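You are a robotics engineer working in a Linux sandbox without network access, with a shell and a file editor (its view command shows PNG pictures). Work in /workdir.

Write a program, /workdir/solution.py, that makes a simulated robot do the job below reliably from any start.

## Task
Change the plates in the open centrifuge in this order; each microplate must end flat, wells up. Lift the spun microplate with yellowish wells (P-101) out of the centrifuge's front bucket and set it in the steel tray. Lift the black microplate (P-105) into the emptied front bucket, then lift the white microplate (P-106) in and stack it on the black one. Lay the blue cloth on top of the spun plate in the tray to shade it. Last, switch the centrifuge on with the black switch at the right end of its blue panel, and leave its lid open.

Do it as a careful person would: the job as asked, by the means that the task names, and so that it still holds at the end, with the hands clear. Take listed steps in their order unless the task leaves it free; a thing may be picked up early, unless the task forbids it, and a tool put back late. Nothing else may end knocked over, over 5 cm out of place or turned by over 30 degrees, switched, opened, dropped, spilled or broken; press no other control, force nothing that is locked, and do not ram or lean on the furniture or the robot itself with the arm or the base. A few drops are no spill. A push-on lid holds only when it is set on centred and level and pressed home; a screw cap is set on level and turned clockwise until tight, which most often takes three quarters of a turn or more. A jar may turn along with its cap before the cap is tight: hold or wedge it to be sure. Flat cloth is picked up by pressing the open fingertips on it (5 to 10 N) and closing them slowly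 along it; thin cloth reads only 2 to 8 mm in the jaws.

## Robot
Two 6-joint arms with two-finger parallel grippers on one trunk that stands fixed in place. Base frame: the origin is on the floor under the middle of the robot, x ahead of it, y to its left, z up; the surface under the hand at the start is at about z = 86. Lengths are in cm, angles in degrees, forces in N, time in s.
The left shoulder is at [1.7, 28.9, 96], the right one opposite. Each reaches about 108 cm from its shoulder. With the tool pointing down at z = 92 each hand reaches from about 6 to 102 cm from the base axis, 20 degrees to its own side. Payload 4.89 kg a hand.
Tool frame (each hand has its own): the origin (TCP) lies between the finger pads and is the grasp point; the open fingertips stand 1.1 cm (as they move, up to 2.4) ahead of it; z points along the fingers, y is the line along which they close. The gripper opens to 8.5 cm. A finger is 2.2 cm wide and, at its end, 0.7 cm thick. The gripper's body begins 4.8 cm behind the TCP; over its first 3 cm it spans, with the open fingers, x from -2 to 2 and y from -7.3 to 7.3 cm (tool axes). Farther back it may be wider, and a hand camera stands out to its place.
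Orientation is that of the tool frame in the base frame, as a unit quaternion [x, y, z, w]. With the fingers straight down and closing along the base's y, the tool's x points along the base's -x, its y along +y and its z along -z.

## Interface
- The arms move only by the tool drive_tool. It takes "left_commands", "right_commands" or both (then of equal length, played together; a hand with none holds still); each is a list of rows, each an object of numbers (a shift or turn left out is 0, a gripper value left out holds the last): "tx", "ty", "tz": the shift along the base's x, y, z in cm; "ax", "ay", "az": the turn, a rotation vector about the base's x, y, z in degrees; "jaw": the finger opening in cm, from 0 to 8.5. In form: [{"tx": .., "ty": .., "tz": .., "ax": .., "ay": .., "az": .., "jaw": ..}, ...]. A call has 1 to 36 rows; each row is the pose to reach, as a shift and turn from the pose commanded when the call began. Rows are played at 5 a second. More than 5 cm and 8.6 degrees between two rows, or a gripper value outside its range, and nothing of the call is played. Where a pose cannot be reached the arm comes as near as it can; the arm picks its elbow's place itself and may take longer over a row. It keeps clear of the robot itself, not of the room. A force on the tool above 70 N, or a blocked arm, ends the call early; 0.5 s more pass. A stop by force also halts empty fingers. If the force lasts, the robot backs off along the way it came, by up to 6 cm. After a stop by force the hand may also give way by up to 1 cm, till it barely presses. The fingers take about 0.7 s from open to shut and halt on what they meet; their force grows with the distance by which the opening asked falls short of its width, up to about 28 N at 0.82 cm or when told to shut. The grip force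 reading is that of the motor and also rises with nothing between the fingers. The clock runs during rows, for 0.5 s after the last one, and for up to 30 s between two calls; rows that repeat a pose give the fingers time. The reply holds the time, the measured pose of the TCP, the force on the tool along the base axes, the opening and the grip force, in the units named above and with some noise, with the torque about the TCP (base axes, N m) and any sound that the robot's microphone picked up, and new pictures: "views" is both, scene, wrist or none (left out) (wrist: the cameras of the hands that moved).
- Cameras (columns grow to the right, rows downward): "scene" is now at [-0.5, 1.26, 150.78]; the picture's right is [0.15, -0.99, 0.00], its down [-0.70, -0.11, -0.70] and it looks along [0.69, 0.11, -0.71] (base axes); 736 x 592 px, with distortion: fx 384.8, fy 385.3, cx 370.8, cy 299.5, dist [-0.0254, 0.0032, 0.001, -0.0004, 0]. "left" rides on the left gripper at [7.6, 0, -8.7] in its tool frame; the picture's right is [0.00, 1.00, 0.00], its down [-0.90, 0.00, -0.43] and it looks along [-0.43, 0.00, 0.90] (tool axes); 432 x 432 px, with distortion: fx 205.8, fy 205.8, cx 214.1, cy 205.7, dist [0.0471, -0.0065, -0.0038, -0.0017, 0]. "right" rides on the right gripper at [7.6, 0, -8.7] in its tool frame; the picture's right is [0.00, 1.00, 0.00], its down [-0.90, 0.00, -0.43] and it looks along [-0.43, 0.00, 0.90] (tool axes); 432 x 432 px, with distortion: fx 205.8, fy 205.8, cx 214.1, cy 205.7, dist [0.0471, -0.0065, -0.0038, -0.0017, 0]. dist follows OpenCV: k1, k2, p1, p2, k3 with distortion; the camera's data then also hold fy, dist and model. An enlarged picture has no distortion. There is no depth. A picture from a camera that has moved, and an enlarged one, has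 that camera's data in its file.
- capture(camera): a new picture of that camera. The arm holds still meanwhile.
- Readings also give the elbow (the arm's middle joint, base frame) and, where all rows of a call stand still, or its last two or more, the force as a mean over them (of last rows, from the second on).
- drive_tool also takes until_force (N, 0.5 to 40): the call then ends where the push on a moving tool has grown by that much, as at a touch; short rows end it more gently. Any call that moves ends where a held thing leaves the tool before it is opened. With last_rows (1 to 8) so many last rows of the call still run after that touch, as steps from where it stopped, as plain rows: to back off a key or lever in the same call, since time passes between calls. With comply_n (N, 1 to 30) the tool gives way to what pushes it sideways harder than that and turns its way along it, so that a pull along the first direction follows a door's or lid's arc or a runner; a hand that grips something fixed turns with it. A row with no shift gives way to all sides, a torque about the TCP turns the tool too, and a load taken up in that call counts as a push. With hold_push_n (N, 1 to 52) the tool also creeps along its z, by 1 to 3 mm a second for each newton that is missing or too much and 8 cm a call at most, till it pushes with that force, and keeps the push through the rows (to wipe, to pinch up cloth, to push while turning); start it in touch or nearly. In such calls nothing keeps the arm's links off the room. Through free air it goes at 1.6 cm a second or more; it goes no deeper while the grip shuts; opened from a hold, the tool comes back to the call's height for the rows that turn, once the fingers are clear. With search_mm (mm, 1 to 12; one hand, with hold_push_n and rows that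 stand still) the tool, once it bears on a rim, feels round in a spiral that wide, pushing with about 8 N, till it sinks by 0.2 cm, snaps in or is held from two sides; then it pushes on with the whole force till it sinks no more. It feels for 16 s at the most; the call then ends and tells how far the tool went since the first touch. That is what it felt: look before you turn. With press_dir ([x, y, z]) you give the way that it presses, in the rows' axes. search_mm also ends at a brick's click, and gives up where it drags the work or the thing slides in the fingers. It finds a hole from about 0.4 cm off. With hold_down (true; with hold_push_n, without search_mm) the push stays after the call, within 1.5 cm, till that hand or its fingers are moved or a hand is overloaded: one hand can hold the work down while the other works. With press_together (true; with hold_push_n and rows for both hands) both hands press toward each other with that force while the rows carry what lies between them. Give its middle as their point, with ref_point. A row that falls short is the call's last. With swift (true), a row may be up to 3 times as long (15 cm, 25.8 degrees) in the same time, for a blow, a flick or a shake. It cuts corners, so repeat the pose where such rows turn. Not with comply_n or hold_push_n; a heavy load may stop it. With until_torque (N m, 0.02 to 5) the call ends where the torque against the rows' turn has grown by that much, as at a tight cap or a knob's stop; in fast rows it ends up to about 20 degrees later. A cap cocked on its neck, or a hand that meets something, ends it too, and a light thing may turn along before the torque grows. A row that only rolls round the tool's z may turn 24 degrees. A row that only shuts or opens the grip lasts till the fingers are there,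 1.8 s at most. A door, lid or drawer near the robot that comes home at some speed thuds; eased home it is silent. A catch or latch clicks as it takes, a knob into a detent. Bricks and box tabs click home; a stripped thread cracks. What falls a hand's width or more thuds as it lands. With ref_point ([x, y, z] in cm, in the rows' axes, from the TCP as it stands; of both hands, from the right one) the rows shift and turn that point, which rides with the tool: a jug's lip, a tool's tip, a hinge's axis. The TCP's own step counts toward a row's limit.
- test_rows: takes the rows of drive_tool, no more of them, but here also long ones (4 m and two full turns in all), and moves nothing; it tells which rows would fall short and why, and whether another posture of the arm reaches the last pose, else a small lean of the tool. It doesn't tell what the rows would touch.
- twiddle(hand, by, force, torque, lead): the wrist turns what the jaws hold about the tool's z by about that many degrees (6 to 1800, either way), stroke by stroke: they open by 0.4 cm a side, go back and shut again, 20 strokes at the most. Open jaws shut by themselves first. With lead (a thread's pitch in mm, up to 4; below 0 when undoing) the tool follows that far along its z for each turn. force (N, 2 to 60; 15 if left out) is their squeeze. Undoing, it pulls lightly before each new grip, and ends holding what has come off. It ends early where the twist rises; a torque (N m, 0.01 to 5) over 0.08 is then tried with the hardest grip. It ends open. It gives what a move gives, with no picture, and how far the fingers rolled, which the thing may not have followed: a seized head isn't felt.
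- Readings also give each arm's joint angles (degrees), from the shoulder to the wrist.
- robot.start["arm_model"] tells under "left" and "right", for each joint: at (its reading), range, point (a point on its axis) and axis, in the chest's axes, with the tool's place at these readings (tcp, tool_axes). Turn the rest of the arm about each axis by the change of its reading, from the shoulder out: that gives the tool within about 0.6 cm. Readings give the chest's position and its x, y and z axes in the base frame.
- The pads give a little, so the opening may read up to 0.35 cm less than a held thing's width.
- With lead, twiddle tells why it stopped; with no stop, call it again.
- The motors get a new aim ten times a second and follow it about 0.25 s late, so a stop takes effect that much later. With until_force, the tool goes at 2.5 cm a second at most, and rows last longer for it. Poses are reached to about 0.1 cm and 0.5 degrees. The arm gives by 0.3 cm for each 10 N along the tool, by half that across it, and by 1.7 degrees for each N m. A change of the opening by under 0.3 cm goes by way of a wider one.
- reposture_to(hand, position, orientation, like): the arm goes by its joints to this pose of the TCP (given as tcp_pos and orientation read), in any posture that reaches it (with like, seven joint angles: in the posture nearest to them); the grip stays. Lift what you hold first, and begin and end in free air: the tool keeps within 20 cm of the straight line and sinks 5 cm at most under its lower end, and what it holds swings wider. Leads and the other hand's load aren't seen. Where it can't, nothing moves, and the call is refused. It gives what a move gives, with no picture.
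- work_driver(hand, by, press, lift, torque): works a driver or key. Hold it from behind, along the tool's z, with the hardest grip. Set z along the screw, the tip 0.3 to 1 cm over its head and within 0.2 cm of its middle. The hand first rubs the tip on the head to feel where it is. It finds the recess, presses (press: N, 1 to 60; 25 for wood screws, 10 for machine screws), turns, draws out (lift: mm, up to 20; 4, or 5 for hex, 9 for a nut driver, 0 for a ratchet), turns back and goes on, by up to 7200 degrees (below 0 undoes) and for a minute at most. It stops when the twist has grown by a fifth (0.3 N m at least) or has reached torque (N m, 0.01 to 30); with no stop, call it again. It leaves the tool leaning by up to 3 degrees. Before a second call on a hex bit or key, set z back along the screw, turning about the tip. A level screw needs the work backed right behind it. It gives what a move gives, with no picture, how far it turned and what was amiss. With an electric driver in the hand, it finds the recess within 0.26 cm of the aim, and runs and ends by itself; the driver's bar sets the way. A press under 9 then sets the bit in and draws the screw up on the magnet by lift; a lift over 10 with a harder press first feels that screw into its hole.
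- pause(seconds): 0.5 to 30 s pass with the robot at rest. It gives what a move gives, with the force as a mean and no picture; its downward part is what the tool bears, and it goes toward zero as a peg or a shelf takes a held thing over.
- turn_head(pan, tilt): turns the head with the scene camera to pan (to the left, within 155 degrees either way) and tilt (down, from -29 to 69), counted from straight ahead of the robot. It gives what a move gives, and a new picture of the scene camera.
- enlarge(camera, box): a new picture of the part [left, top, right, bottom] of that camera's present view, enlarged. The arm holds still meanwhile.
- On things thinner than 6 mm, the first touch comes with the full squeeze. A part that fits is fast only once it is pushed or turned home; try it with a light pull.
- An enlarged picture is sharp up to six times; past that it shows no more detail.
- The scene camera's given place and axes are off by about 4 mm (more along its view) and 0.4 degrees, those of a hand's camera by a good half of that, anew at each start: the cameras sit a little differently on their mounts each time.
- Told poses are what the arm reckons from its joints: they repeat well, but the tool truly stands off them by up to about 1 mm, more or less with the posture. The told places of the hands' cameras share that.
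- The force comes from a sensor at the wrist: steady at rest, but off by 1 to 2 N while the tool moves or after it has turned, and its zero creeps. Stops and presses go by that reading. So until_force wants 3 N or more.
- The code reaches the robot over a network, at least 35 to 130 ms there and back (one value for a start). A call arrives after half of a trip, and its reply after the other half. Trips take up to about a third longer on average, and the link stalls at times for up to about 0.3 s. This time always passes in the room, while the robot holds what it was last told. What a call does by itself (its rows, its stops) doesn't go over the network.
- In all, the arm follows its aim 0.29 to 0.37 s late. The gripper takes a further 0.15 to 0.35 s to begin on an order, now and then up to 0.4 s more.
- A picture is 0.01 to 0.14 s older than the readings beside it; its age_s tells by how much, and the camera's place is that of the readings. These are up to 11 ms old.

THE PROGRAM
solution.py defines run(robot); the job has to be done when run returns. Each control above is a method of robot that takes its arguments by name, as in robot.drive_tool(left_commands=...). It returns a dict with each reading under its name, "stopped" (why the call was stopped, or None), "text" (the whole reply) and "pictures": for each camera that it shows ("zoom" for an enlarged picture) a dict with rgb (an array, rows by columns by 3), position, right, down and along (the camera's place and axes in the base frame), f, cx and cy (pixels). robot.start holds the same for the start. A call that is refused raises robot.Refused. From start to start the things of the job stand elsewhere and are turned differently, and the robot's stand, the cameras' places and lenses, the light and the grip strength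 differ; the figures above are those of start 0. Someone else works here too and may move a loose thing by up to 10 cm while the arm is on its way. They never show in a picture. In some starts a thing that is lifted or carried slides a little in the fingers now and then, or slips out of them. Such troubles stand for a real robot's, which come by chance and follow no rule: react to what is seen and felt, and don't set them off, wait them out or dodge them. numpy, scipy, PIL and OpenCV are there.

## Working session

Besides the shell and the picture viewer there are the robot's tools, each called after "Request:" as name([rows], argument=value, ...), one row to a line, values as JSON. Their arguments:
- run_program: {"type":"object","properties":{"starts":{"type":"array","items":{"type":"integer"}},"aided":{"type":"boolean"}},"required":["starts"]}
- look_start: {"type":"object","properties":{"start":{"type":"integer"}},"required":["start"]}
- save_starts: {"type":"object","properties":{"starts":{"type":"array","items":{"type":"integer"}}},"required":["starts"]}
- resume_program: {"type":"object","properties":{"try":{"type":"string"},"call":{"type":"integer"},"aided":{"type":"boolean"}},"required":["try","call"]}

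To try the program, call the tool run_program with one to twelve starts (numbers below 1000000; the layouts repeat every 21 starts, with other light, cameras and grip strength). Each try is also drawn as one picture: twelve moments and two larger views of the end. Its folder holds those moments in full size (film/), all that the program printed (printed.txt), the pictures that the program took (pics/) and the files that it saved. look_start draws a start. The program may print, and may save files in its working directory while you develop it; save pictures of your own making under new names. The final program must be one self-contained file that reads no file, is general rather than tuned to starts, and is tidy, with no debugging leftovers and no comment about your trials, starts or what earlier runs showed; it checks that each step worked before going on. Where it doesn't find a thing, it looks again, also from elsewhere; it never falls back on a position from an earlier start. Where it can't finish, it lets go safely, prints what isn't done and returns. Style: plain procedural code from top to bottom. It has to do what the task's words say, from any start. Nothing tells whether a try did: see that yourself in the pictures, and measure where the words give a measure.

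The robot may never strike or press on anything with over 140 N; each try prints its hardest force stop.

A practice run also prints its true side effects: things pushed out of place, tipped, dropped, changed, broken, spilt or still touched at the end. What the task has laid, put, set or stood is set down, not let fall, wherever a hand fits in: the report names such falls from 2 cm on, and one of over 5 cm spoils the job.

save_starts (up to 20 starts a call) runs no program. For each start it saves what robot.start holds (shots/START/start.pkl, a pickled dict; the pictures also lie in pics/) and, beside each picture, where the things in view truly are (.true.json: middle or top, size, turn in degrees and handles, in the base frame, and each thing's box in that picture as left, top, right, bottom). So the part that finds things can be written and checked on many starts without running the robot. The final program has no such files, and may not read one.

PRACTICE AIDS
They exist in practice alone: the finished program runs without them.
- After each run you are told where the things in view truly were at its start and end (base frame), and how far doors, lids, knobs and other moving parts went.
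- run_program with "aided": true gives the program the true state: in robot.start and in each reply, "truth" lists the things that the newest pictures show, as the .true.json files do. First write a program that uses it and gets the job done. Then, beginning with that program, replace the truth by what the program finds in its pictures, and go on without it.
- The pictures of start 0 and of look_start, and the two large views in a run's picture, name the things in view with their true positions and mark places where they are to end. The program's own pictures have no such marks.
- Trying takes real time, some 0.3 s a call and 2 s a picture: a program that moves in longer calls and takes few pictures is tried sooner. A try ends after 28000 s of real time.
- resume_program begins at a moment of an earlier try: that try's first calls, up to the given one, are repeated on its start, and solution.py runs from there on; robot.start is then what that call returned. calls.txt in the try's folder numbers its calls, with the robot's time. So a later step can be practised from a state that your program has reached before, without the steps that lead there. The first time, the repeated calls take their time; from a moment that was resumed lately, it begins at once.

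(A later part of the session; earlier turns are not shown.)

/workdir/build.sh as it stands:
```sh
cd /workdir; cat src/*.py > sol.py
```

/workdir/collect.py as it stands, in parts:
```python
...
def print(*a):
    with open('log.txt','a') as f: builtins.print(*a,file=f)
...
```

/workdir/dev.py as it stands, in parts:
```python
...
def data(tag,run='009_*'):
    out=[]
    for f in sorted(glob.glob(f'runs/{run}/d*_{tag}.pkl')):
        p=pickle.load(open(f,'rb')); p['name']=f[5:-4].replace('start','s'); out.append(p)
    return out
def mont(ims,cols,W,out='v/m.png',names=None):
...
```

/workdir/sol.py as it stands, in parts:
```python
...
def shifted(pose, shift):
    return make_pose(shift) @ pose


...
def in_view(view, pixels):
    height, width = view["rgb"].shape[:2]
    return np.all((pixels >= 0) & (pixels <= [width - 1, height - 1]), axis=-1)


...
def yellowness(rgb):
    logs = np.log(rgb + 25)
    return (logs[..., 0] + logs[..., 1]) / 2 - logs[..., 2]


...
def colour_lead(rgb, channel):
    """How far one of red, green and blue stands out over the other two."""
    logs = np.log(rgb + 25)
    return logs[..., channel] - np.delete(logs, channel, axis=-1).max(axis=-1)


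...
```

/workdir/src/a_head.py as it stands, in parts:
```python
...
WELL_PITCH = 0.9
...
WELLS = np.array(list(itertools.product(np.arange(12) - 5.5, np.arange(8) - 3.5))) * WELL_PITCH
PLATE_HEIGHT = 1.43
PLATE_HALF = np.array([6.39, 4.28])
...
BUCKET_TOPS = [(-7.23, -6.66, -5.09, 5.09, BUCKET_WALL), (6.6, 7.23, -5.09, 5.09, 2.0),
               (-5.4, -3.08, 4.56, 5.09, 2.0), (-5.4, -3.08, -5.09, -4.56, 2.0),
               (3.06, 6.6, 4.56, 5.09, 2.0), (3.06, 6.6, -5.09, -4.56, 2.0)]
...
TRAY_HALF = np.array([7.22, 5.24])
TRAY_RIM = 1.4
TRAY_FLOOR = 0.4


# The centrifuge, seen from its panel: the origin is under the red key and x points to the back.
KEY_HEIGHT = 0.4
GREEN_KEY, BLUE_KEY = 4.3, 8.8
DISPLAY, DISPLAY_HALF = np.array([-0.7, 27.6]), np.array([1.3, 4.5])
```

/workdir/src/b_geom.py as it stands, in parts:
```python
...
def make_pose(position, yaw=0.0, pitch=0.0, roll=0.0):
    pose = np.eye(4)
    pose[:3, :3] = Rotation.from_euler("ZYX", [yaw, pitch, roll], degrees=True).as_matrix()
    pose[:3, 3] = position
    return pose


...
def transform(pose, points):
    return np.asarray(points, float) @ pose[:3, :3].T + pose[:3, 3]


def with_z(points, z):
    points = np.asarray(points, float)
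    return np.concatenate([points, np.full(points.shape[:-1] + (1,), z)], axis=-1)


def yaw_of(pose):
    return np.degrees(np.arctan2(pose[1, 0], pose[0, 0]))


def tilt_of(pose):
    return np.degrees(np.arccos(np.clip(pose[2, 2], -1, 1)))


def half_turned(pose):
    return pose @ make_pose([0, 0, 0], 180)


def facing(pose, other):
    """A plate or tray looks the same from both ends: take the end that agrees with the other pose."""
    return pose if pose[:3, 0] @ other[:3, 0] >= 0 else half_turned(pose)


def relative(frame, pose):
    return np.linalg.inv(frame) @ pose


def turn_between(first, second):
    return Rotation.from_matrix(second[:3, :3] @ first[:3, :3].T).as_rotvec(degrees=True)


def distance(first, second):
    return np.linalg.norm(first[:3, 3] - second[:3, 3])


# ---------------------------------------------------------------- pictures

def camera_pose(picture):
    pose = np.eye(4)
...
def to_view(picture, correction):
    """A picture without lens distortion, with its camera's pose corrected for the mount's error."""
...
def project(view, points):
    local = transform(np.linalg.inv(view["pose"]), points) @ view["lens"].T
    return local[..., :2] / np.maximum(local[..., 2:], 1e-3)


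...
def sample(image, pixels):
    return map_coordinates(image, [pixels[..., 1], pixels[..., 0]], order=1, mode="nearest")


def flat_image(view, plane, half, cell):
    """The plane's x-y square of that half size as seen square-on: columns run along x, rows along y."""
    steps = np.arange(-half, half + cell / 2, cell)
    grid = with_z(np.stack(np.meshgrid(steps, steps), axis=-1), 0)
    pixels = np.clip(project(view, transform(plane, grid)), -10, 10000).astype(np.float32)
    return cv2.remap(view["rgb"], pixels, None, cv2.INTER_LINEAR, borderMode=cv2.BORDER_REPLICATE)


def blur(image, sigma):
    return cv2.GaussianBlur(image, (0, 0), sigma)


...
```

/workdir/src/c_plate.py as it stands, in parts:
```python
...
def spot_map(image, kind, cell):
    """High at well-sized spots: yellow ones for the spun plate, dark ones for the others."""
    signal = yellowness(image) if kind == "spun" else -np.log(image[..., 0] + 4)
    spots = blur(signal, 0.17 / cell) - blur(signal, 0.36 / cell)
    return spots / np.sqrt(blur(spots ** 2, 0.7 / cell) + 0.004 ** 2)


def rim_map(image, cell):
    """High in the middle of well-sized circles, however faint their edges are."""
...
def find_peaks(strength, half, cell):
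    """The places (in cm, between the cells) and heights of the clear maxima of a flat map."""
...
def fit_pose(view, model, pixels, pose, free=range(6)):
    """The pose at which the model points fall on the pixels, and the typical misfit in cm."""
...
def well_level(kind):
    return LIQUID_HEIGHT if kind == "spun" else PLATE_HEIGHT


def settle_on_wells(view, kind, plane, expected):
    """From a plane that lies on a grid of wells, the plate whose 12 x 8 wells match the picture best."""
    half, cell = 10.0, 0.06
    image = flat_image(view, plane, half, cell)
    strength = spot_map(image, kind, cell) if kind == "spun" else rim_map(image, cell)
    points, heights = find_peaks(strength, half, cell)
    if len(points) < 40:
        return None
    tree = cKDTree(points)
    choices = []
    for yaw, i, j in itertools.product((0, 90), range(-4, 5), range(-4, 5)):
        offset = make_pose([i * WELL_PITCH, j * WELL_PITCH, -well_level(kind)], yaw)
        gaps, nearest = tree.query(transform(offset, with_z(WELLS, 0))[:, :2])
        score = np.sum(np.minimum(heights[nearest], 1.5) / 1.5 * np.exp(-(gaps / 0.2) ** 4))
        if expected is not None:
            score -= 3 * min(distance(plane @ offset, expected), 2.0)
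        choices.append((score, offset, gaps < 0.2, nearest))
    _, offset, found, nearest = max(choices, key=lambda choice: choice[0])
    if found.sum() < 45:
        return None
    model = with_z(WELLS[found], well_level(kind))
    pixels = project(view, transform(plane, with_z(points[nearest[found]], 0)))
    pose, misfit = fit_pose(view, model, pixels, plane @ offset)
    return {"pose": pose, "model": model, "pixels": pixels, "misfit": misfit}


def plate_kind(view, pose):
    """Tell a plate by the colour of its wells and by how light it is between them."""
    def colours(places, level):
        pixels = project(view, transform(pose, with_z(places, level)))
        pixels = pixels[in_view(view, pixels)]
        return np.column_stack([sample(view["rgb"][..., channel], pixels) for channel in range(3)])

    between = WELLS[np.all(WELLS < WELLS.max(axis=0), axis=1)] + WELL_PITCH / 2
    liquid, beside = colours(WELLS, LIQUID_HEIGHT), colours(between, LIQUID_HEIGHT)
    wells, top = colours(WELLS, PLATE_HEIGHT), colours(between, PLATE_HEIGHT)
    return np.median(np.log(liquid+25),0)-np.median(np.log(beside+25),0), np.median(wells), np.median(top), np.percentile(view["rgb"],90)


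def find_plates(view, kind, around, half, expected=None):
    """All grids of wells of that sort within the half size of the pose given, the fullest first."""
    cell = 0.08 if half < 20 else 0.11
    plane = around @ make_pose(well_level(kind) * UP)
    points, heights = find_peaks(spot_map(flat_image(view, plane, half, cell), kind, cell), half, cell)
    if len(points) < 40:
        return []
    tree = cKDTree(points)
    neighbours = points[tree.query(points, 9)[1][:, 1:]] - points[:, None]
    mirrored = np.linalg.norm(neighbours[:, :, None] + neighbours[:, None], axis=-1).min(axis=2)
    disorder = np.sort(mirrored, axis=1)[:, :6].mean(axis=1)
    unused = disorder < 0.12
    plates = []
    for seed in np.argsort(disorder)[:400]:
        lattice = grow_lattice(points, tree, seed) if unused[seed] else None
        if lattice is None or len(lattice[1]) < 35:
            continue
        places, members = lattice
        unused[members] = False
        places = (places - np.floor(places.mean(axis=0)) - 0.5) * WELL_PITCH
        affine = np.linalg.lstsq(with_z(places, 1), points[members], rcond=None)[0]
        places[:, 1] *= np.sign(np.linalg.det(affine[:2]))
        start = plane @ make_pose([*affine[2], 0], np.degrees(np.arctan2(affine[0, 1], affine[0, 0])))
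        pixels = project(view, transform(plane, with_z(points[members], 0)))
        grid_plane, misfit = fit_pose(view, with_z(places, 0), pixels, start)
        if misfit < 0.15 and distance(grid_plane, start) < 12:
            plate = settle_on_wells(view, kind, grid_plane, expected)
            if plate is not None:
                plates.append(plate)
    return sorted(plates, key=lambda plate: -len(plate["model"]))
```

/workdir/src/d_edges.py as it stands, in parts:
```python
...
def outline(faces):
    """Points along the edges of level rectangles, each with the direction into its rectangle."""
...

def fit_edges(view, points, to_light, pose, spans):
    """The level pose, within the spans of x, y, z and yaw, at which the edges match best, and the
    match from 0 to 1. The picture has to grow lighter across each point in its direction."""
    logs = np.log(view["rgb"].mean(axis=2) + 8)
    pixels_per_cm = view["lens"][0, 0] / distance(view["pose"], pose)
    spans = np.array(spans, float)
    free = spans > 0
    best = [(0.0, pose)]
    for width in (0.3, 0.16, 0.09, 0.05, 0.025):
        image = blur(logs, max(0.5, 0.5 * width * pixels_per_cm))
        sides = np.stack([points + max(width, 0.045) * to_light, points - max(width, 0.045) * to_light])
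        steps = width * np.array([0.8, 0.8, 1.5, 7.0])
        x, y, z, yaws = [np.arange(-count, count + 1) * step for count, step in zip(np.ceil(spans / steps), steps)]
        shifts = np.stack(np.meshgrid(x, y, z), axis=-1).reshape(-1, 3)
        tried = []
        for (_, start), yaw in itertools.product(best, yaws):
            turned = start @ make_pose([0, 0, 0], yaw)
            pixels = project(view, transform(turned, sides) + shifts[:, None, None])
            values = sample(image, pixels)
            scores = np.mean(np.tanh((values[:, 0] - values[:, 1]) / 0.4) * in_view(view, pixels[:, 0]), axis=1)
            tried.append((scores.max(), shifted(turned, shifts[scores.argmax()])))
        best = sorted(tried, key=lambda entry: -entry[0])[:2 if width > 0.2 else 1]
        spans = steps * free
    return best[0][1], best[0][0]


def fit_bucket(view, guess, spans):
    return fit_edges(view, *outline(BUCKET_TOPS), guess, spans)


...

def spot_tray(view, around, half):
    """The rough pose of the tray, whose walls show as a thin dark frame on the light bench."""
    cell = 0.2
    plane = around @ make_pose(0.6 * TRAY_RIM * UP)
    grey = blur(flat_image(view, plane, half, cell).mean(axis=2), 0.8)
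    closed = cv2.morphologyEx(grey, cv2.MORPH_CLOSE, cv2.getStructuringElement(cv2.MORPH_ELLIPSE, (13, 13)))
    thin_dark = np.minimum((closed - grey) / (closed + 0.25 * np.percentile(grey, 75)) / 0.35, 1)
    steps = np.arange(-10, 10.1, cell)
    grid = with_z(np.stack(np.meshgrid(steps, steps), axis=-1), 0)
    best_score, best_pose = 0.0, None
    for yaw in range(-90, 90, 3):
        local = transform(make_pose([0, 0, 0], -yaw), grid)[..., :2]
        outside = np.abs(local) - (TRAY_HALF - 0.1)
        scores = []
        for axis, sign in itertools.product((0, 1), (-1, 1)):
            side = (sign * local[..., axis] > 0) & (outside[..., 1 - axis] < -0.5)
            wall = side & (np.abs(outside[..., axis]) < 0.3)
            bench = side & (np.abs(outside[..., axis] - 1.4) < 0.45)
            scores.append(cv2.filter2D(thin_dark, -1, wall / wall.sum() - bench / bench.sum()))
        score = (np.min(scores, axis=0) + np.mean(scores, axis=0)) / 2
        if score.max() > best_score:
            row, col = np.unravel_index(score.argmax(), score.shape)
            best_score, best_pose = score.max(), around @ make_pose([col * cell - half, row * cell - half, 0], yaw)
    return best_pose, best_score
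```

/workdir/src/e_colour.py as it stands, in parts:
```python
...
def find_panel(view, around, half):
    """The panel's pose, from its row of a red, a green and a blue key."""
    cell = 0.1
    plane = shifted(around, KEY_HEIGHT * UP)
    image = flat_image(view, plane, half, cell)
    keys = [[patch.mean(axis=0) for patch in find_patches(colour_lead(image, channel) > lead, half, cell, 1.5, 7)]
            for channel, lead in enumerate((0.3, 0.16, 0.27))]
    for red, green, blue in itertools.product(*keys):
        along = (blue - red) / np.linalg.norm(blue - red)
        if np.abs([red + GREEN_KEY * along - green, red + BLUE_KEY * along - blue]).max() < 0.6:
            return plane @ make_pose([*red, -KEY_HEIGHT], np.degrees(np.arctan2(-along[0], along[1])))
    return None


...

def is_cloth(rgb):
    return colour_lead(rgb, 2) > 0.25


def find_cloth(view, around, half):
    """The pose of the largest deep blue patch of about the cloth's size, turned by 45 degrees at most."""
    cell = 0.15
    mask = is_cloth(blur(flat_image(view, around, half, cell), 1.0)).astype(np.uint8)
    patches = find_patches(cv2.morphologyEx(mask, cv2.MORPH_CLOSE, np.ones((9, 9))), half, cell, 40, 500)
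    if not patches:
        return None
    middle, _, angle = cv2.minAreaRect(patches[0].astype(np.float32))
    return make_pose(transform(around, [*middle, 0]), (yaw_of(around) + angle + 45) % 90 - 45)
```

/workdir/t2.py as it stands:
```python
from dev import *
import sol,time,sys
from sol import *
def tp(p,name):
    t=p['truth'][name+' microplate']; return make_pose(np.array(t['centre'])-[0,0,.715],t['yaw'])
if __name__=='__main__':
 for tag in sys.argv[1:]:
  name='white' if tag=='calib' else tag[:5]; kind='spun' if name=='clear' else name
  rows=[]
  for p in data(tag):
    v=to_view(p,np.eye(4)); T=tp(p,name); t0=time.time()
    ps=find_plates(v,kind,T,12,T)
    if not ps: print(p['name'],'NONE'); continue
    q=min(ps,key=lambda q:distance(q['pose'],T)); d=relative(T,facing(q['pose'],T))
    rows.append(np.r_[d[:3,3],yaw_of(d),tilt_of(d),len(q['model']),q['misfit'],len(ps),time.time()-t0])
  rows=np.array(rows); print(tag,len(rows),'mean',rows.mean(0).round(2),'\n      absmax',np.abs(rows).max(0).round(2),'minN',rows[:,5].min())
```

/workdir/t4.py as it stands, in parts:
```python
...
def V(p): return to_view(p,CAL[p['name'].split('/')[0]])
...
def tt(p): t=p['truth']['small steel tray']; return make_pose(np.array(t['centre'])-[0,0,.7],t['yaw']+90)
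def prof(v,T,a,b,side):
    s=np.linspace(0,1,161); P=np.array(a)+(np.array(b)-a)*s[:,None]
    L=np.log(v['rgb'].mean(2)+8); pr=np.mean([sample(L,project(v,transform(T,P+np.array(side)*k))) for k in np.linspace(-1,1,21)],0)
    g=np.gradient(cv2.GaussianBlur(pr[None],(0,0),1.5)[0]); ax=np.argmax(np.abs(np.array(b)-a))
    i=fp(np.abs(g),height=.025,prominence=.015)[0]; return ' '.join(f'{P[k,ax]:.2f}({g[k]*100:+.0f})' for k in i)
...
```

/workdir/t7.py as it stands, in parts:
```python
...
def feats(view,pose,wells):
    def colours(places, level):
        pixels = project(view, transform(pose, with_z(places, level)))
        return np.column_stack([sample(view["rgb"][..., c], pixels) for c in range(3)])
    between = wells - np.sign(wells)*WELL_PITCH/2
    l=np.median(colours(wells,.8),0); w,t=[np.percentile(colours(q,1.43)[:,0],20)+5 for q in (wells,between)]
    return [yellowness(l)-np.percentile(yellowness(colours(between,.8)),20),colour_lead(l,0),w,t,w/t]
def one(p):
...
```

```bash
cd /workdir && python3 - <<'E'
s=open('t7.py').read()
s=s.replace("colour_lead(l,0),w,t,w/t]","yellowness(l),np.percentile(colours(np.column_stack([wells[:,0],np.sign(wells[:,1])*3.72]),1.43)[:,0],30),t,w/t]")
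open('t7.py','w').write(s)
E
python3 t7.py
```

```text
('spun', 'black', False) 30 min [ 0.03 -0.03  5.18  5.05  0.12  0.46 62.  ] max [  0.47   0.04 158.23  43.55  11.63   0.9   96.  ]
('spun', 'clear', False) 44 min [ 0.22  0.21 36.02 75.33  0.63  0.08 61.  ] max [  0.53   0.55 154.16 176.83   1.09   1.55  96.  ]
('spun', 'pink', False) 4 min [  0.06   0.06  53.96 102.56   0.97   0.95  77.  ] max [  0.11   0.1  125.39 147.51   1.13   1.91  96.  ]
('spun', 'pink', True) 16 min [  0.09   0.05 103.73 128.68   0.89   1.14  73.  ] max [  0.13   0.19 147.47 151.19   1.05   2.77  96.  ]
('spun', 'white', False) 59 min [  0.01  -0.   103.77  38.86   0.16   0.17  61.  ] max [  0.04   0.1  200.82 205.91   2.19   1.07  96.  ]
('spun', 'white', True) 5 min [  0.03   0.05 155.46  28.84   1.46   0.59  91.  ] max [  0.06   0.13 182.72 102.79   6.44   1.82  96.  ]
('white', 'black', False) 47 min [-0.39 -0.41 10.21 21.71  0.09  0.01 79.  ] max [ 0.03  0.03 88.81 90.31  0.61  0.23 96.  ]
('white', 'black', True) 8 min [-0.04 -0.07 39.36 37.97  0.09  0.3  96.  ] max [ 0.01  0.02 58.93 55.39  0.13  1.14 96.  ]
('white', 'clear', False) 2 min [  0.46   0.48 141.43 145.33   0.87   0.32  79.  ] max [  0.48   0.52 148.8  153.77   0.9    0.47  82.  ]
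('white', 'pink', False) 2 min [ -0.03  -0.01 112.9  130.33   0.85   1.23  92.  ] max [ -0.01   0.   115.16 132.03   0.94   1.25  96.  ]
('white', 'pink', True) 12 min [  0.01  -0.01 103.03 123.6    0.77   0.9   62.  ] max [  0.07   0.1  134.23 149.54   0.9    3.28  96.  ]
('white', 'white', False) 93 min [-0.01 -0.02 69.1  99.03  0.11  0.01 60.  ] max [  0.04   0.1  225.22 227.17   0.41   0.94  96.  ]
('white', 'white', True) 14 min [ -0.04  -0.03 132.08 120.3    0.2    0.25  78.  ] max [  0.03   0.07 205.93 211.67   0.49   1.17  96.  ]
```

```bash
cd /workdir && python3 - <<'E'
import re
# plates
s=open('src/c_plate.py').read()
a=s.index('def plate_kind'); b=s.index('def find_plates')
s=s[:a]+'''def looks_like(view, kind, pose, wells):
    """Whether the wells, and the plate between them, have the colours of that kind of plate."""
    def colours(places):
        pixels = project(view, transform(pose, with_z(places, well_level(kind))))
        return np.column_stack([sample(view["rgb"][..., channel], pixels) for channel in range(3)])

    inside, between = colours(wells), colours(wells - np.sign(wells) * WELL_PITCH / 2)
    if kind == "spun":
        liquid = np.median(inside, axis=0)
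        ground = max(np.percentile(yellowness(between), 20), -0.03)
        return yellowness(liquid) > ground + 0.13 and colour_lead(liquid, 0) < 0.2
    hole, top = np.percentile(inside[:, 0], 20) + 5, np.percentile(between[:, 0], 20) + 5
    return top < 110 and hole < 0.73 * top if kind == "black" else top > 95 and hole < 0.62 * top


'''+s[b:]
s=s.replace('''def find_plates(view, kind, around, half, expected=None):
    """All grids of wells of that sort within the half size of the pose given, the fullest first."""''','''def find_plate(view, kind, around, half):
    """The pose of the plate of that kind within the half size of the pose given, or None."""''')
s=s.replace('''    if len(points) < 40:
        return []
''','''    if len(points) < 40:
        return None
''')
s=s.replace('''            plate = settle_on_wells(view, kind, grid_plane, expected)
            if plate is not None:
                plates.append(plate)
    return sorted(plates, key=lambda plate: -len(plate["model"]))''','''            pose, wells = settle_on_wells(view, kind, grid_plane, around)
            if len(wells) > most_wells and looks_like(view, kind, pose, wells):
                best, most_wells = facing(pose, around), len(wells)
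    return best''')
s=s.replace("    plates = []\n","    best, most_wells = None, 0\n")
a=s.index('def settle_on_wells'); b=s.index('def looks_like')
s=s[:a]+'''def settle_on_wells(view, kind, plane, expected):
    """From a plane that lies on a grid of wells, the pose of the plate whose 12 x 8 wells match
    the picture best, and those of its wells that show. The expected pose decides a tie."""
    half, cell = 10.0, 0.06
    image = flat_image(view, plane, half, cell)
    strength = spot_map(image, kind, cell) if kind == "spun" else rim_map(image, cell)
    points, heights = find_peaks(strength, half, cell)
    if len(points) < FEWEST_WELLS:
        return None, []
    tree = cKDTree(points)
    choices = []
    for yaw, i, j in itertools.product((0, 90), range(-4, 5), range(-4, 5)):
        offset = make_pose([i * WELL_PITCH, j * WELL_PITCH, -well_level(kind)], yaw)
        gaps, nearest = tree.query(transform(offset, with_z(WELLS, 0))[:, :2])
        score = np.sum(np.minimum(heights[nearest], 1.5) / 1.5 * np.exp(-(gaps / 0.2) ** 4))
        choices.append((score - 3 * min(distance(plane @ offset, expected), 2.0), offset, gaps < 0.2, nearest))
    _, offset, found, nearest = max(choices, key=lambda choice: choice[0])
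    if found.sum() < FEWEST_WELLS:
        return None, []
    model = with_z(WELLS[found], well_level(kind))
    pixels = project(view, transform(plane, with_z(points[nearest[found]], 0)))
    pose, _ = fit_pose(view, model, pixels, plane @ offset)
    if tilt_of(pose) < (3.0 if kind == "spun" else 0.7):
        pose, _ = fit_pose(view, model, pixels, levelled(pose), free=(0, 1, 2, 5))
    return pose, WELLS[found]


'''+s[b:]
s=s.replace("if len(points) < 40:","if len(points) < FEWEST_WELLS:")
open('src/c_plate.py','w').write(s)

s=open('src/b_geom.py').read()
s=s.replace('''def half_turned(pose):''','''def levelled(pose):
    return make_pose(pose[:3, 3], yaw_of(pose))


def half_turned(pose):''')
s=s.replace('''

# ---------------------------------------------------------------- pictures''','''

def is_near(first, second, gap, turn):
    return distance(first, second) < gap and np.linalg.norm(turn_between(first, second)) < turn


def tool_at(position, yaw=0.0, lean=0.0, roll=0.0):
    """The tool with its fingers down, their tips swung forward by lean, and rolled about them."""
    return make_pose(position, yaw, 180 - lean) @ make_pose([0, 0, 0], roll)


# ---------------------------------------------------------------- pictures''')
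open('src/b_geom.py','w').write(s)

s=open('src/d_edges.py').read()
a=s.index('def fit_bucket'); b=s.index('def spot_tray')
s=s[:a]+'''def fit_bucket(view, guess):
    """The bucket's pose near the guess, by the light tops of its walls, or None."""
    bucket, match = fit_edges(view, *outline(BUCKET_TOPS), guess, (2, 2, 0.8, 4))
    return bucket if match > 0.55 else None


def fit_tray(view, guess, end=0, least=0.55):
    """The tray's pose near the guess, by its dark inner walls, or None. With an end of 1 or -1,
    only that end of it has to show."""
    points, inward = outline([(-TRAY_HALF[0], TRAY_HALF[0], -TRAY_HALF[1], TRAY_HALF[1], TRAY_RIM)])
    shown = (end * points[:, 0] > TRAY_HALF[0] - 3) | (end == 0)
    tray, match = fit_edges(view, points[shown], -inward[shown], guess, (1.5, 1.5, 0, 6))
    return tray if match > least else None


'''+s[b:]
s=s.replace('''def spot_tray(view, around, half):
    """The rough pose of the tray, whose walls show as a thin dark frame on the light bench."""''','''def find_tray(view, around, half):
    """The pose of the tray, whose walls show from afar as a thin dark frame on the light bench."""''')
s=s.replace("    return best_pose, best_score\n","    return fit_tray(view, best_pose, least=0.3) if best_score > 0.3 else None\n")
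open('src/d_edges.py','w').write(s)

s=open('src/e_colour.py').read()
s=s.replace('''def is_cloth(rgb):
    return colour_lead(rgb, 2) > 0.25
''','''def is_cloth(rgb):
    """Deep blue, unlike the greener blue of the panel and of the robot."""
    red, green, blue = np.moveaxis(np.log(blur(rgb, 1.0) + 25), -1, 0)
    return np.minimum(blue - red, blue - green - 0.4 * (green - red)) > 0.15
''').replace("is_cloth(blur(flat_image(view, around, half, cell), 1.0))","is_cloth(flat_image(view, around, half, cell))").replace("(0.3, 0.16, 0.27)","(0.3, 0.16, 0.2)")
open('src/e_colour.py','w').write(s)
s=open('src/a_head.py').read()
s=s.replace("PLATE_HEIGHT = 1.43","FEWEST_WELLS = 55\nPLATE_HEIGHT = 1.43").replace("np.array([-0.7, 27.6]), np.array([1.3, 4.5])","np.array([-0.25, 28.3]), np.array([0.9, 4.5])")
open('src/a_head.py','w').write(s)
E
sh build.sh; cat > t6.py <<'E'
from t4 import *
fe=sol.fit_edges; M=[]
def fe2(*a): r=fe(*a); M.append(round(r[1],2)); return r
sol.fit_edges=fe2
rng=np.random.default_rng(0)
def err(P,T): 
    if P is None: return None
    d=relative(T,facing(P,T)); return np.r_[d[:2,3],yaw_of(d)].round(2)
for p in data('clear_over'):
    v=V(p); R=p['tool'][1]; T=facing(tt(p),make_pose([0,0,0],np.degrees(np.arctan2(R[1,2],R[0,2]))))
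    e=[err(fit_tray(v,T@make_pose([*rng.uniform(-1,1,2),0],rng.uniform(-2,2)),-1),T) for k in range(3)]; m=M[-3:]
    for k in range(25):
        a=rng.uniform(0,7); fit_tray(v,T@make_pose(np.array([np.cos(a),np.sin(a),0])*rng.uniform(4,10),rng.uniform(-15,15)),-1)
    print(p['name'],*e,m,'wrong',sorted(M[-25:])[-3:])
for p in data('bench')+data('lost_scene'):
    v=to_view(p,np.eye(4)); t0=time.time(); print(p['name'],err(find_tray(v,make_pose([48,-18,86]),40),tt(p)),M[-1],round(time.time()-t0,1),[err(find_plate(v,k,make_pose([48,-18,86]),40),tp(p,k)) for k in ('black','white')])
E
python3 t6.py
```

```text
009_s2/d17_clear_over None None None [np.float32(0.4), np.float32(0.4), np.float32(0.4)] wrong [np.float32(0.17), np.float32(0.38), np.float32(0.38)]
009_s21/d17_clear_over None None None [np.float32(0.28), np.float32(0.29), np.float32(0.29)] wrong [np.float32(0.21), np.float32(0.21), np.float32(0.34)]
009_s3/d17_clear_over [-0.04  0.04  0.18] [-0.04  0.03  0.13] [-0.03 -0.06  0.53] [np.float32(0.88), np.float32(0.88), np.float32(0.86)] wrong [np.float32(0.43), np.float32(0.46), np.float32(0.47)]
009_s4/d17_clear_over None None None [np.float32(0.46), np.float32(0.47), np.float32(0.46)] wrong [np.float32(0.18), np.float32(0.39), np.float32(0.39)]
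009_s42/d25_clear_over None None None [np.float32(0.13), np.float32(0.33), np.float32(0.13)] wrong [np.float32(0.37), np.float32(0.39), np.float32(0.46)]
009_s5/d17_clear_over None None None [np.float32(0.42), np.float32(0.42), np.float32(0.42)] wrong [np.float32(0.14), np.float32(0.16), np.float32(0.18)]
009_s6/d17_clear_over None None None [np.float32(0.42), np.float32(0.42), np.float32(0.42)] wrong [np.float32(0.35), np.float32(0.67), np.float32(0.67)]
009_s7/d17_clear_over None None None [np.float32(0.39), np.float32(0.39), np.float32(0.39)] wrong [np.float32(0.24), np.float32(0.33), np.float32(0.47)]
009_s2/d02_bench [0.52 0.36 0.28] 0.83 1.4 [array([-0.74,  0.7 ,  0.32]), array([-0.45,  1.03,  0.77])]
009_s21/d02_bench [-0.28  0.06  0.12] 0.86 1.4 [array([0.31, 0.05, 0.25]), array([-0.18, -0.32, -0.49])]
009_s3/d02_bench [-0.06  0.06  0.18] 0.75 1.4 [array([-0.32,  0.07,  0.02]), array([-0.37,  0.04, -0.08])]
009_s4/d02_bench [-0.61  0.58 -0.35] 0.73 1.5 [array([-0.05, -0.61, -0.25]), array([ 0.49, -0.35, -0.16])]
009_s42/d02_bench [ 0.12 -0.08  0.4 ] 0.9 1.4 [array([0.23, 0.14, 0.48]), array([ 0.03, -0.25, -0.23])]
009_s5/d02_bench [-0.15 -0.31 -0.03] 0.8 1.5 [array([ 0.23, -0.18,  0.57]), array([-0.01, -0.32,  0.06])]
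009_s6/d02_bench [ 0.04 -0.42 -0.18] 0.68 1.4 [array([-0.41,  0.27, -0.35]), array([-0.32, -0.43, -0.09])]
009_s7/d02_bench [-0.25  0.17 -0.54] 0.69 1.5 [array([ 0.24, -0.31, -0.65]), array([-0.5 , -0.01, -0.44])]
009_s42/d18_lost_scene None 0.69 1.4 [None, None]
009_s42/d41_lost_scene [-0.03 -0.12  0.53] 0.6 1.5 [None, array([ 0.1 , -0.3 ,  0.24])]
```

```bash
cd /workdir && cat > t7.py <<'E'
from t4 import *
ims=[]
for p in data('clear_over'):
    v=V(p); R=p['tool'][1]; T=facing(tt(p),make_pose([0,0,0],np.degrees(np.arctan2(R[1,2],R[0,2]))))
    if 's21' in p['name'] or 's42' in p['name']: continue
    ims.append(p['rgb'][70:220,66:366])
    print(p['name'],'end',prof(v,T,(-6.2,0,1.4),(-8.8,0,1.4),(0,3.5,0)),'| side',prof(v,T,(-5.8,4,1.4),(-5.8,6.6,1.4),(.3,0,0)),'|',prof(v,T,(-5.8,-4,1.4),(-5.8,-6.6,1.4),(.3,0,0)))
for p in data('tray')[:3]: ims.append(p['rgb'][40:400])
for s in (21,42,5): ims.append(data('clear_placed',f'009_start{s}')[0]['rgb'][20:380])
mont(ims,3,500)
E
python3 t7.py
```

```text
009_s2/d17_clear_over end -7.18(-5) -7.31(+11) -7.42(-7) | side 4.39(-15) 4.65(-6) 5.15(+20) 5.37(+8) | -4.50(-13) -4.76(-7) -5.25(+21) -5.46(+7)
009_s3/d17_clear_over end -7.16(-3) -7.27(+17) -7.42(-5) -7.99(+4) | side 4.23(+8) 4.41(-13) 4.70(-8) 5.19(+20) 5.41(+6) | -4.16(+3) -4.28(-3) -4.36(+3) -4.49(-12) -5.15(+15) -5.38(+10)
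009_s4/d17_clear_over end -7.14(-5) -7.24(+9) -7.37(-7) -7.99(+3) | side 4.20(+5) 4.39(-13) 5.19(+18) 5.41(+7) | -4.07(+3) -4.50(-11) -5.25(+20) -5.46(+7)
009_s5/d17_clear_over end -7.27(-4) -7.39(+12) -7.52(-9) -7.60(+3) | side 4.24(+3) 4.41(-15) 4.70(-6) 5.19(+21) 5.41(+9) | -4.54(-14) -5.27(+23) -5.40(-4) -5.50(+9)
009_s6/d17_clear_over end -7.27(-10) -7.37(+16) -7.47(-6) -7.58(+3) -7.83(+3) | side 4.15(+4) 4.29(-17) 5.12(+26) 5.23(-10) 5.32(+15) | -4.55(-16) -4.93(+3) -5.04(-5) -5.32(+26) -5.43(-6) -5.53(+11)
009_s7/d17_clear_over end -7.22(-4) -7.32(+14) -7.45(-9) | side 4.20(+6) 4.37(-15) 5.15(+18) 5.27(-4) 5.37(+10) | -4.07(+3) -4.49(-14) -4.78(-6) -5.25(+26) -5.38(-5) -5.46(+9)
```

View /workdir/v/m.png

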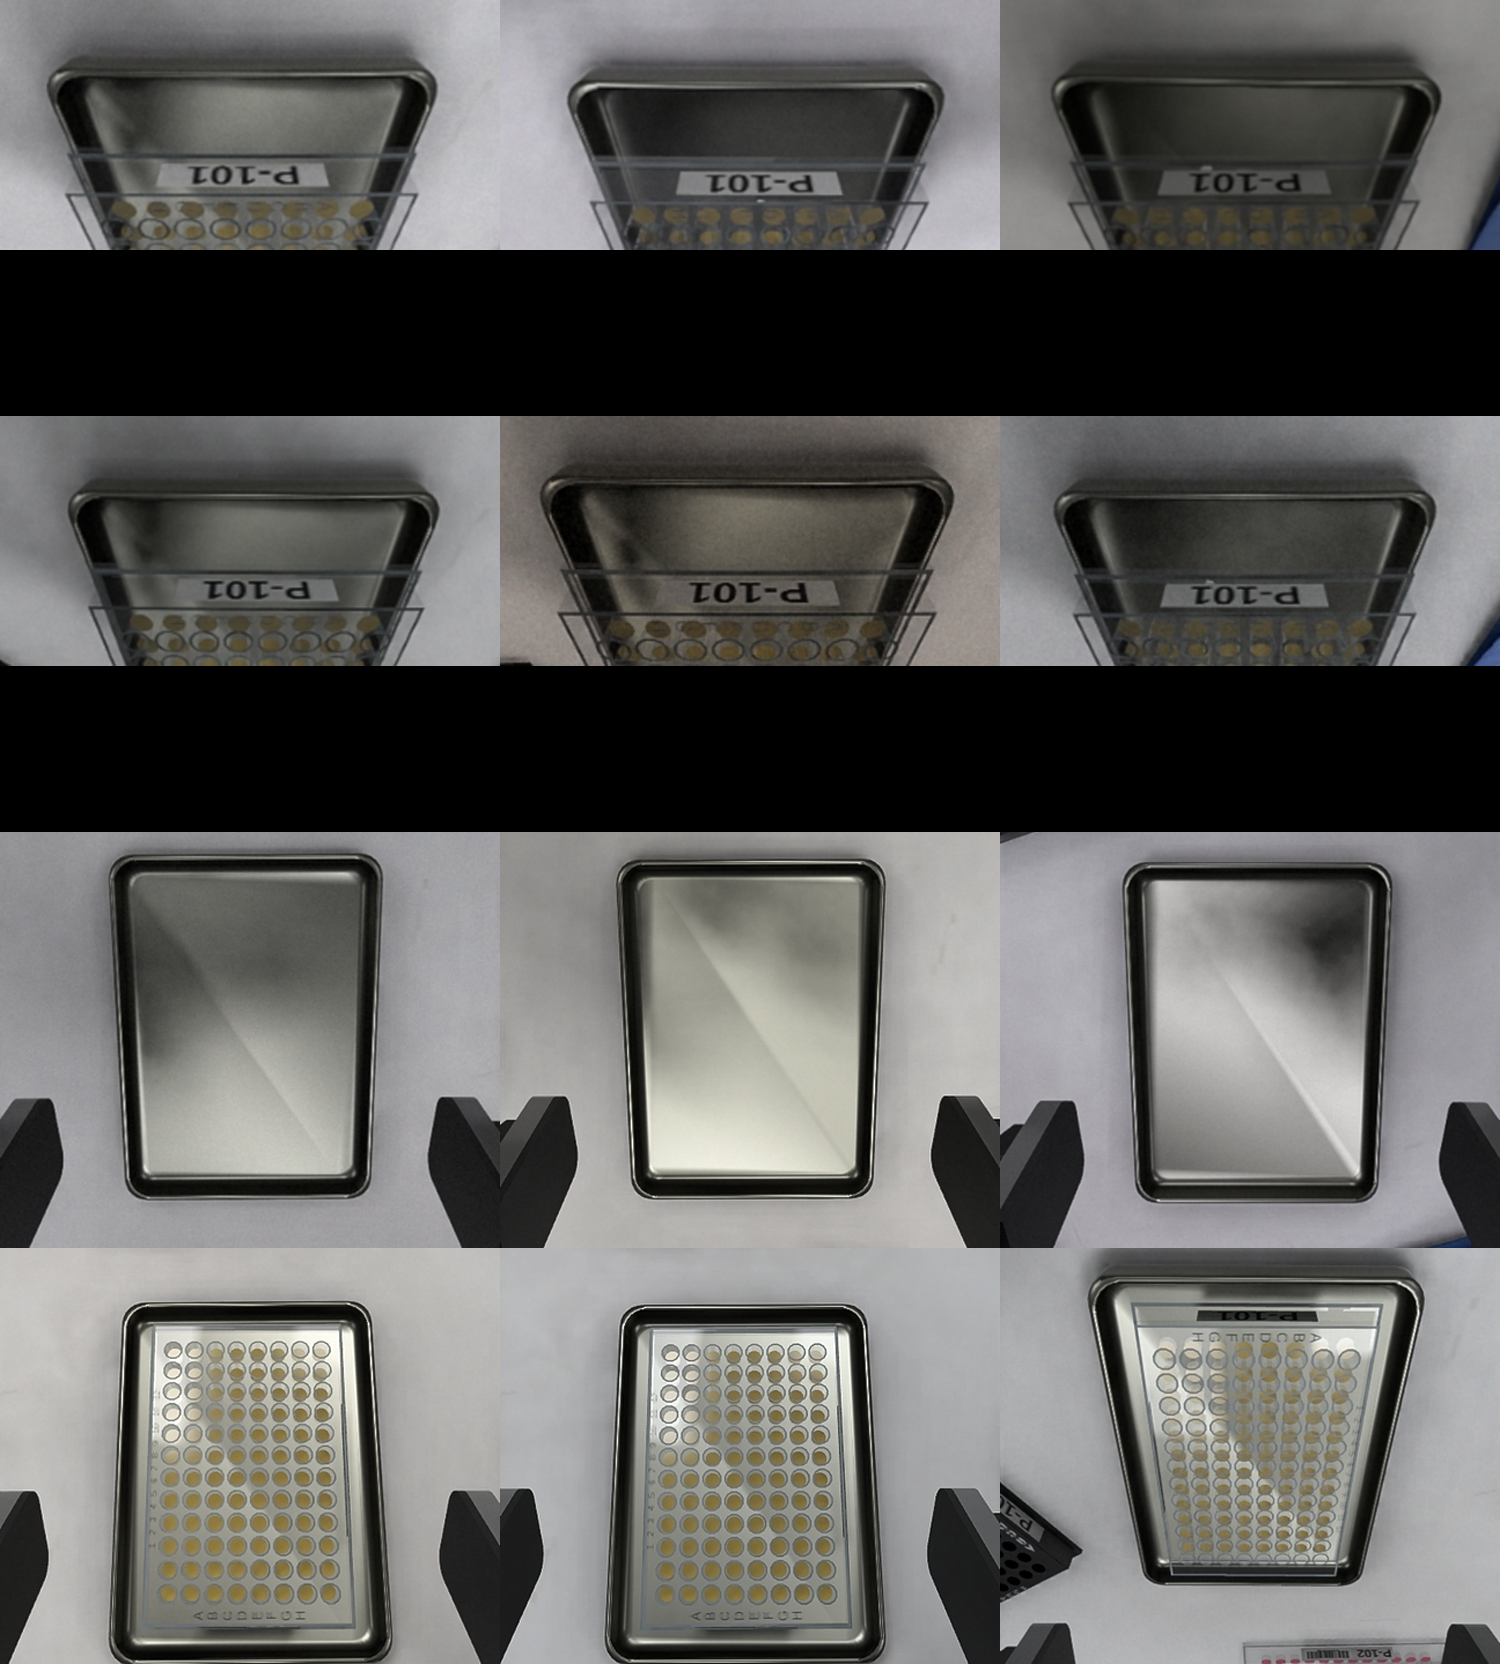

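```bash
cd /workdir && python3 - <<'E'
s=open('src/d_edges.py').read()
a=s.index('def fit_edges'); b=s.index('def find_tray')
s=s[:a]+'''def fit_edges(view, points, to_light, pose, spans, widths=EDGE_WIDTHS):
    """The level pose, within the spans of x, y, z and yaw, at which the picture grows lighter across
    each point in its direction, and how well the worst of the directions matches, up to 1."""
    logs = np.log(view["rgb"].mean(axis=2) + 8)
    pixels_per_cm = view["lens"][0, 0] / distance(view["pose"], pose)
    free = np.greater(spans, 0)
    best = [(None, pose)]
    for width in widths:
        image = blur(logs, max(0.5, 0.5 * width * pixels_per_cm))
        sides = np.stack([points + max(width, 0.045) * to_light, points - max(width, 0.045) * to_light])
        steps = width * np.array([0.8, 0.8, 1.5, 7.0])
        x, y, z, yaws = [np.arange(-count, count + 1) * step for count, step in zip(np.ceil(spans / steps), steps)]
        shifts = np.stack(np.meshgrid(x, y, z), axis=-1).reshape(-1, 3)
        tried = []
        for (_, start), yaw in itertools.product(best, yaws):
            turned = start @ make_pose([0, 0, 0], yaw)
            pixels = project(view, transform(turned, sides) + shifts[:, None, None])
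            values = sample(image, pixels)
            matches = np.tanh((values[:, 0] - values[:, 1]) / 0.4) * in_view(view, pixels[:, 0])
            winner = matches.mean(axis=1).argmax()
            tried.append((matches[winner], shifted(turned, shifts[winner])))
        best = sorted(tried, key=lambda entry: -entry[0].mean())[:2 if width > 0.2 else 1]
        spans = steps * free
    matches, pose = best[0]
    return pose, min(matches[to_light @ direction > 0.9].mean() for direction in np.unique(to_light, axis=0))


def fit_bucket(view, guess):
    """The bucket's pose near the guess, by the light tops of its walls, or None."""
    bucket, match = fit_edges(view, *outline(BUCKET_TOPS), guess, (2, 2, 0.8, 4))
    return bucket if match > 0.45 else None


def fit_tray_end(view, guess, end):
    """The tray's pose close to the guess, by the dark inner walls of one end (1 or -1), or None."""
    points, inward = outline(TRAY_MOUTH)
    shown = end * points[:, 0] > TRAY_HALF[0] - 3
    tray, match = fit_edges(view, points[shown], -inward[shown], guess, (1.6, 1.6, 0, 3), EDGE_WIDTHS[2:])
    return tray if match > 0.35 else None


'''+s[b:]
s=s.replace("    return fit_tray(view, best_pose, least=0.3) if best_score > 0.3 else None\n",'''    if best_score < 0.3:
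        return None
    points, inward = outline(TRAY_MOUTH)
    return fit_edges(view, points, -inward, best_pose, (1.5, 1.5, 0, 6))[0]
''')
open('src/d_edges.py','w').write(s)
s=open('src/a_head.py').read()
s=s.replace("TRAY_FLOOR = 0.4\n","TRAY_FLOOR = 0.4\nTRAY_MOUTH = [(-TRAY_HALF[0], TRAY_HALF[0], -TRAY_HALF[1], TRAY_HALF[1], TRAY_RIM)]\nEDGE_WIDTHS = (0.3, 0.16, 0.09, 0.05, 0.025)\n")
open('src/a_head.py','w').write(s)
E
sh build.sh; sed -i 's/fit_tray(/fit_tray_end(/; s/round(r\[1\],2)/round(float(r[1]),2)/; /^for p in data(.bench/,$d' t6.py; cat >> t6.py <<'E'
for tag in ('clear_high','black_placed'):
  for p in data(tag):
    T=tb(p); B=fit_bucket(V(p),T@make_pose(rng.uniform(-.6,.6,3),1)); print(p['name'],err(B,T),None if B is None else round(B[2,3]-T[2,3],2),M[-1])
for p in data('clear_placed'):
    R=p['tool'][1]; T=facing(tt(p),make_pose([0,0,0],np.degrees(np.arctan2(R[1,2],R[0,2])))); print(p['name'],err(fit_tray_end(V(p),T@make_pose([.5,-.5,0],2),1),T),M[-1],err(fit_tray_end(V(p),T@make_pose([.5,-.5,0],2),-1),T),M[-1])
E
python3 t6.py
```

```text
009_s2/d17_clear_over [-0.07 -0.05  0.05] [-0.08 -0.04  0.22] [-0.07 -0.05  0.17] [0.82, 0.84, 0.85] wrong [0.08, 0.21, 0.36]
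009_s21/d17_clear_over None None None [0.16, 0.16, 0.16] wrong [0.09, 0.1, 0.12]
009_s3/d17_clear_over [-0.04  0.05  0.29] [-0.04  0.06  0.34] [-0.03  0.04  0.22] [0.63, 0.62, 0.62] wrong [0.06, 0.09, 0.12]
009_s4/d17_clear_over [-0.03 -0.08 -0.51] [-0.03 -0.08 -0.39] [-0.03 -0.09 -0.52] [0.8, 0.8, 0.8] wrong [0.05, 0.09, 0.35]
009_s42/d25_clear_over None None None [0.01, 0.04, 0.03] wrong [0.09, 0.1, 0.2]
009_s5/d17_clear_over [-0.16 -0.04  0.03] [-0.18 -0.03  0.14] [-0.16 -0.04  0.05] [0.68, 0.68, 0.68] wrong [0.06, 0.07, 0.1]
009_s6/d17_clear_over [-0.16 -0.13 -0.18] [-0.16 -0.15 -0.4 ] [-0.15 -0.15 -0.38] [0.87, 0.87, 0.87] wrong [0.1, 0.18, 0.22]
009_s7/d17_clear_over [-0.1  -0.07 -0.  ] [-0.12 -0.08 -0.16] [-0.12 -0.06 -0.08] [0.84, 0.82, 0.79] wrong [0.09, 0.13, 0.13]
009_s2/d11_clear_high [-0.03  0.    0.2 ] -0.07 0.77
009_s21/d11_clear_high [ 0.02 -0.   -0.15] 0.02 0.76
009_s3/d11_clear_high [-0.05  0.04  0.05] -0.06 0.73
009_s4/d11_clear_high [-0.01 -0.08  0.05] 0.04 0.68
009_s42/d11_clear_high [ 0.08 -0.04 -0.12] 0.12 0.68
009_s42/d19_clear_high None None 0.0
009_s5/d11_clear_high [-0.16  0.02 -0.12] -0.02 0.8
009_s6/d11_clear_high [-0.08 -0.14 -0.12] -0.02 0.85
009_s7/d11_clear_high [-0.04 -0.06  0.02] -0.11 0.78
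009_s2/d26_black_placed [-0.03  0.01  0.23] -0.07 0.78
009_s21/d26_black_placed [ 0.02  0.01 -0.12] -0.03 0.85
009_s3/d26_black_placed [-0.05  0.06 -0.12] -0.11 0.77
009_s4/d26_black_placed [-0.01 -0.07  0.02] 0.02 0.73
009_s42/d34_black_placed [ 0.01 -0.03 -0.12] 0.1 0.85
009_s5/d26_black_placed [-0.16  0.02 -0.12] -0.02 0.81
009_s6/d26_black_placed [-0.06 -0.12 -0.12] -0.0 0.85
009_s7/d26_black_placed [-0.08 -0.08  0.05] -0.1 0.81
009_s2/d19_clear_placed [-0.14 -0.09  0.74] 0.87 [-0.08 -0.06  0.11] 0.95
009_s21/d19_clear_placed [0.06 0.02 0.28] 1.0 [-0.    0.05  0.11] 0.96
009_s3/d19_clear_placed [-0.11  0.06  0.39] 0.88 [-0.01  0.07  0.39] 0.99
009_s4/d19_clear_placed [-0.08 -0.05 -0.35] 0.93 [-0.01 -0.07 -0.35] 0.97
009_s42/d27_clear_placed [ 0.06  0.03 -0.07] 1.0 [-0.02  0.03  0.39] 0.93
009_s5/d19_clear_placed [-0.12  0.   -0.34] 0.93 [-0.13 -0.03 -0.07] 0.95
009_s6/d19_clear_placed [-0.22 -0.1  -0.52] 0.97 [-0.17 -0.13 -0.07] 0.98
009_s7/d19_clear_placed [-0.12 -0.03 -0.24] 0.92 [-0.09 -0.06 -0.17] 0.94
```

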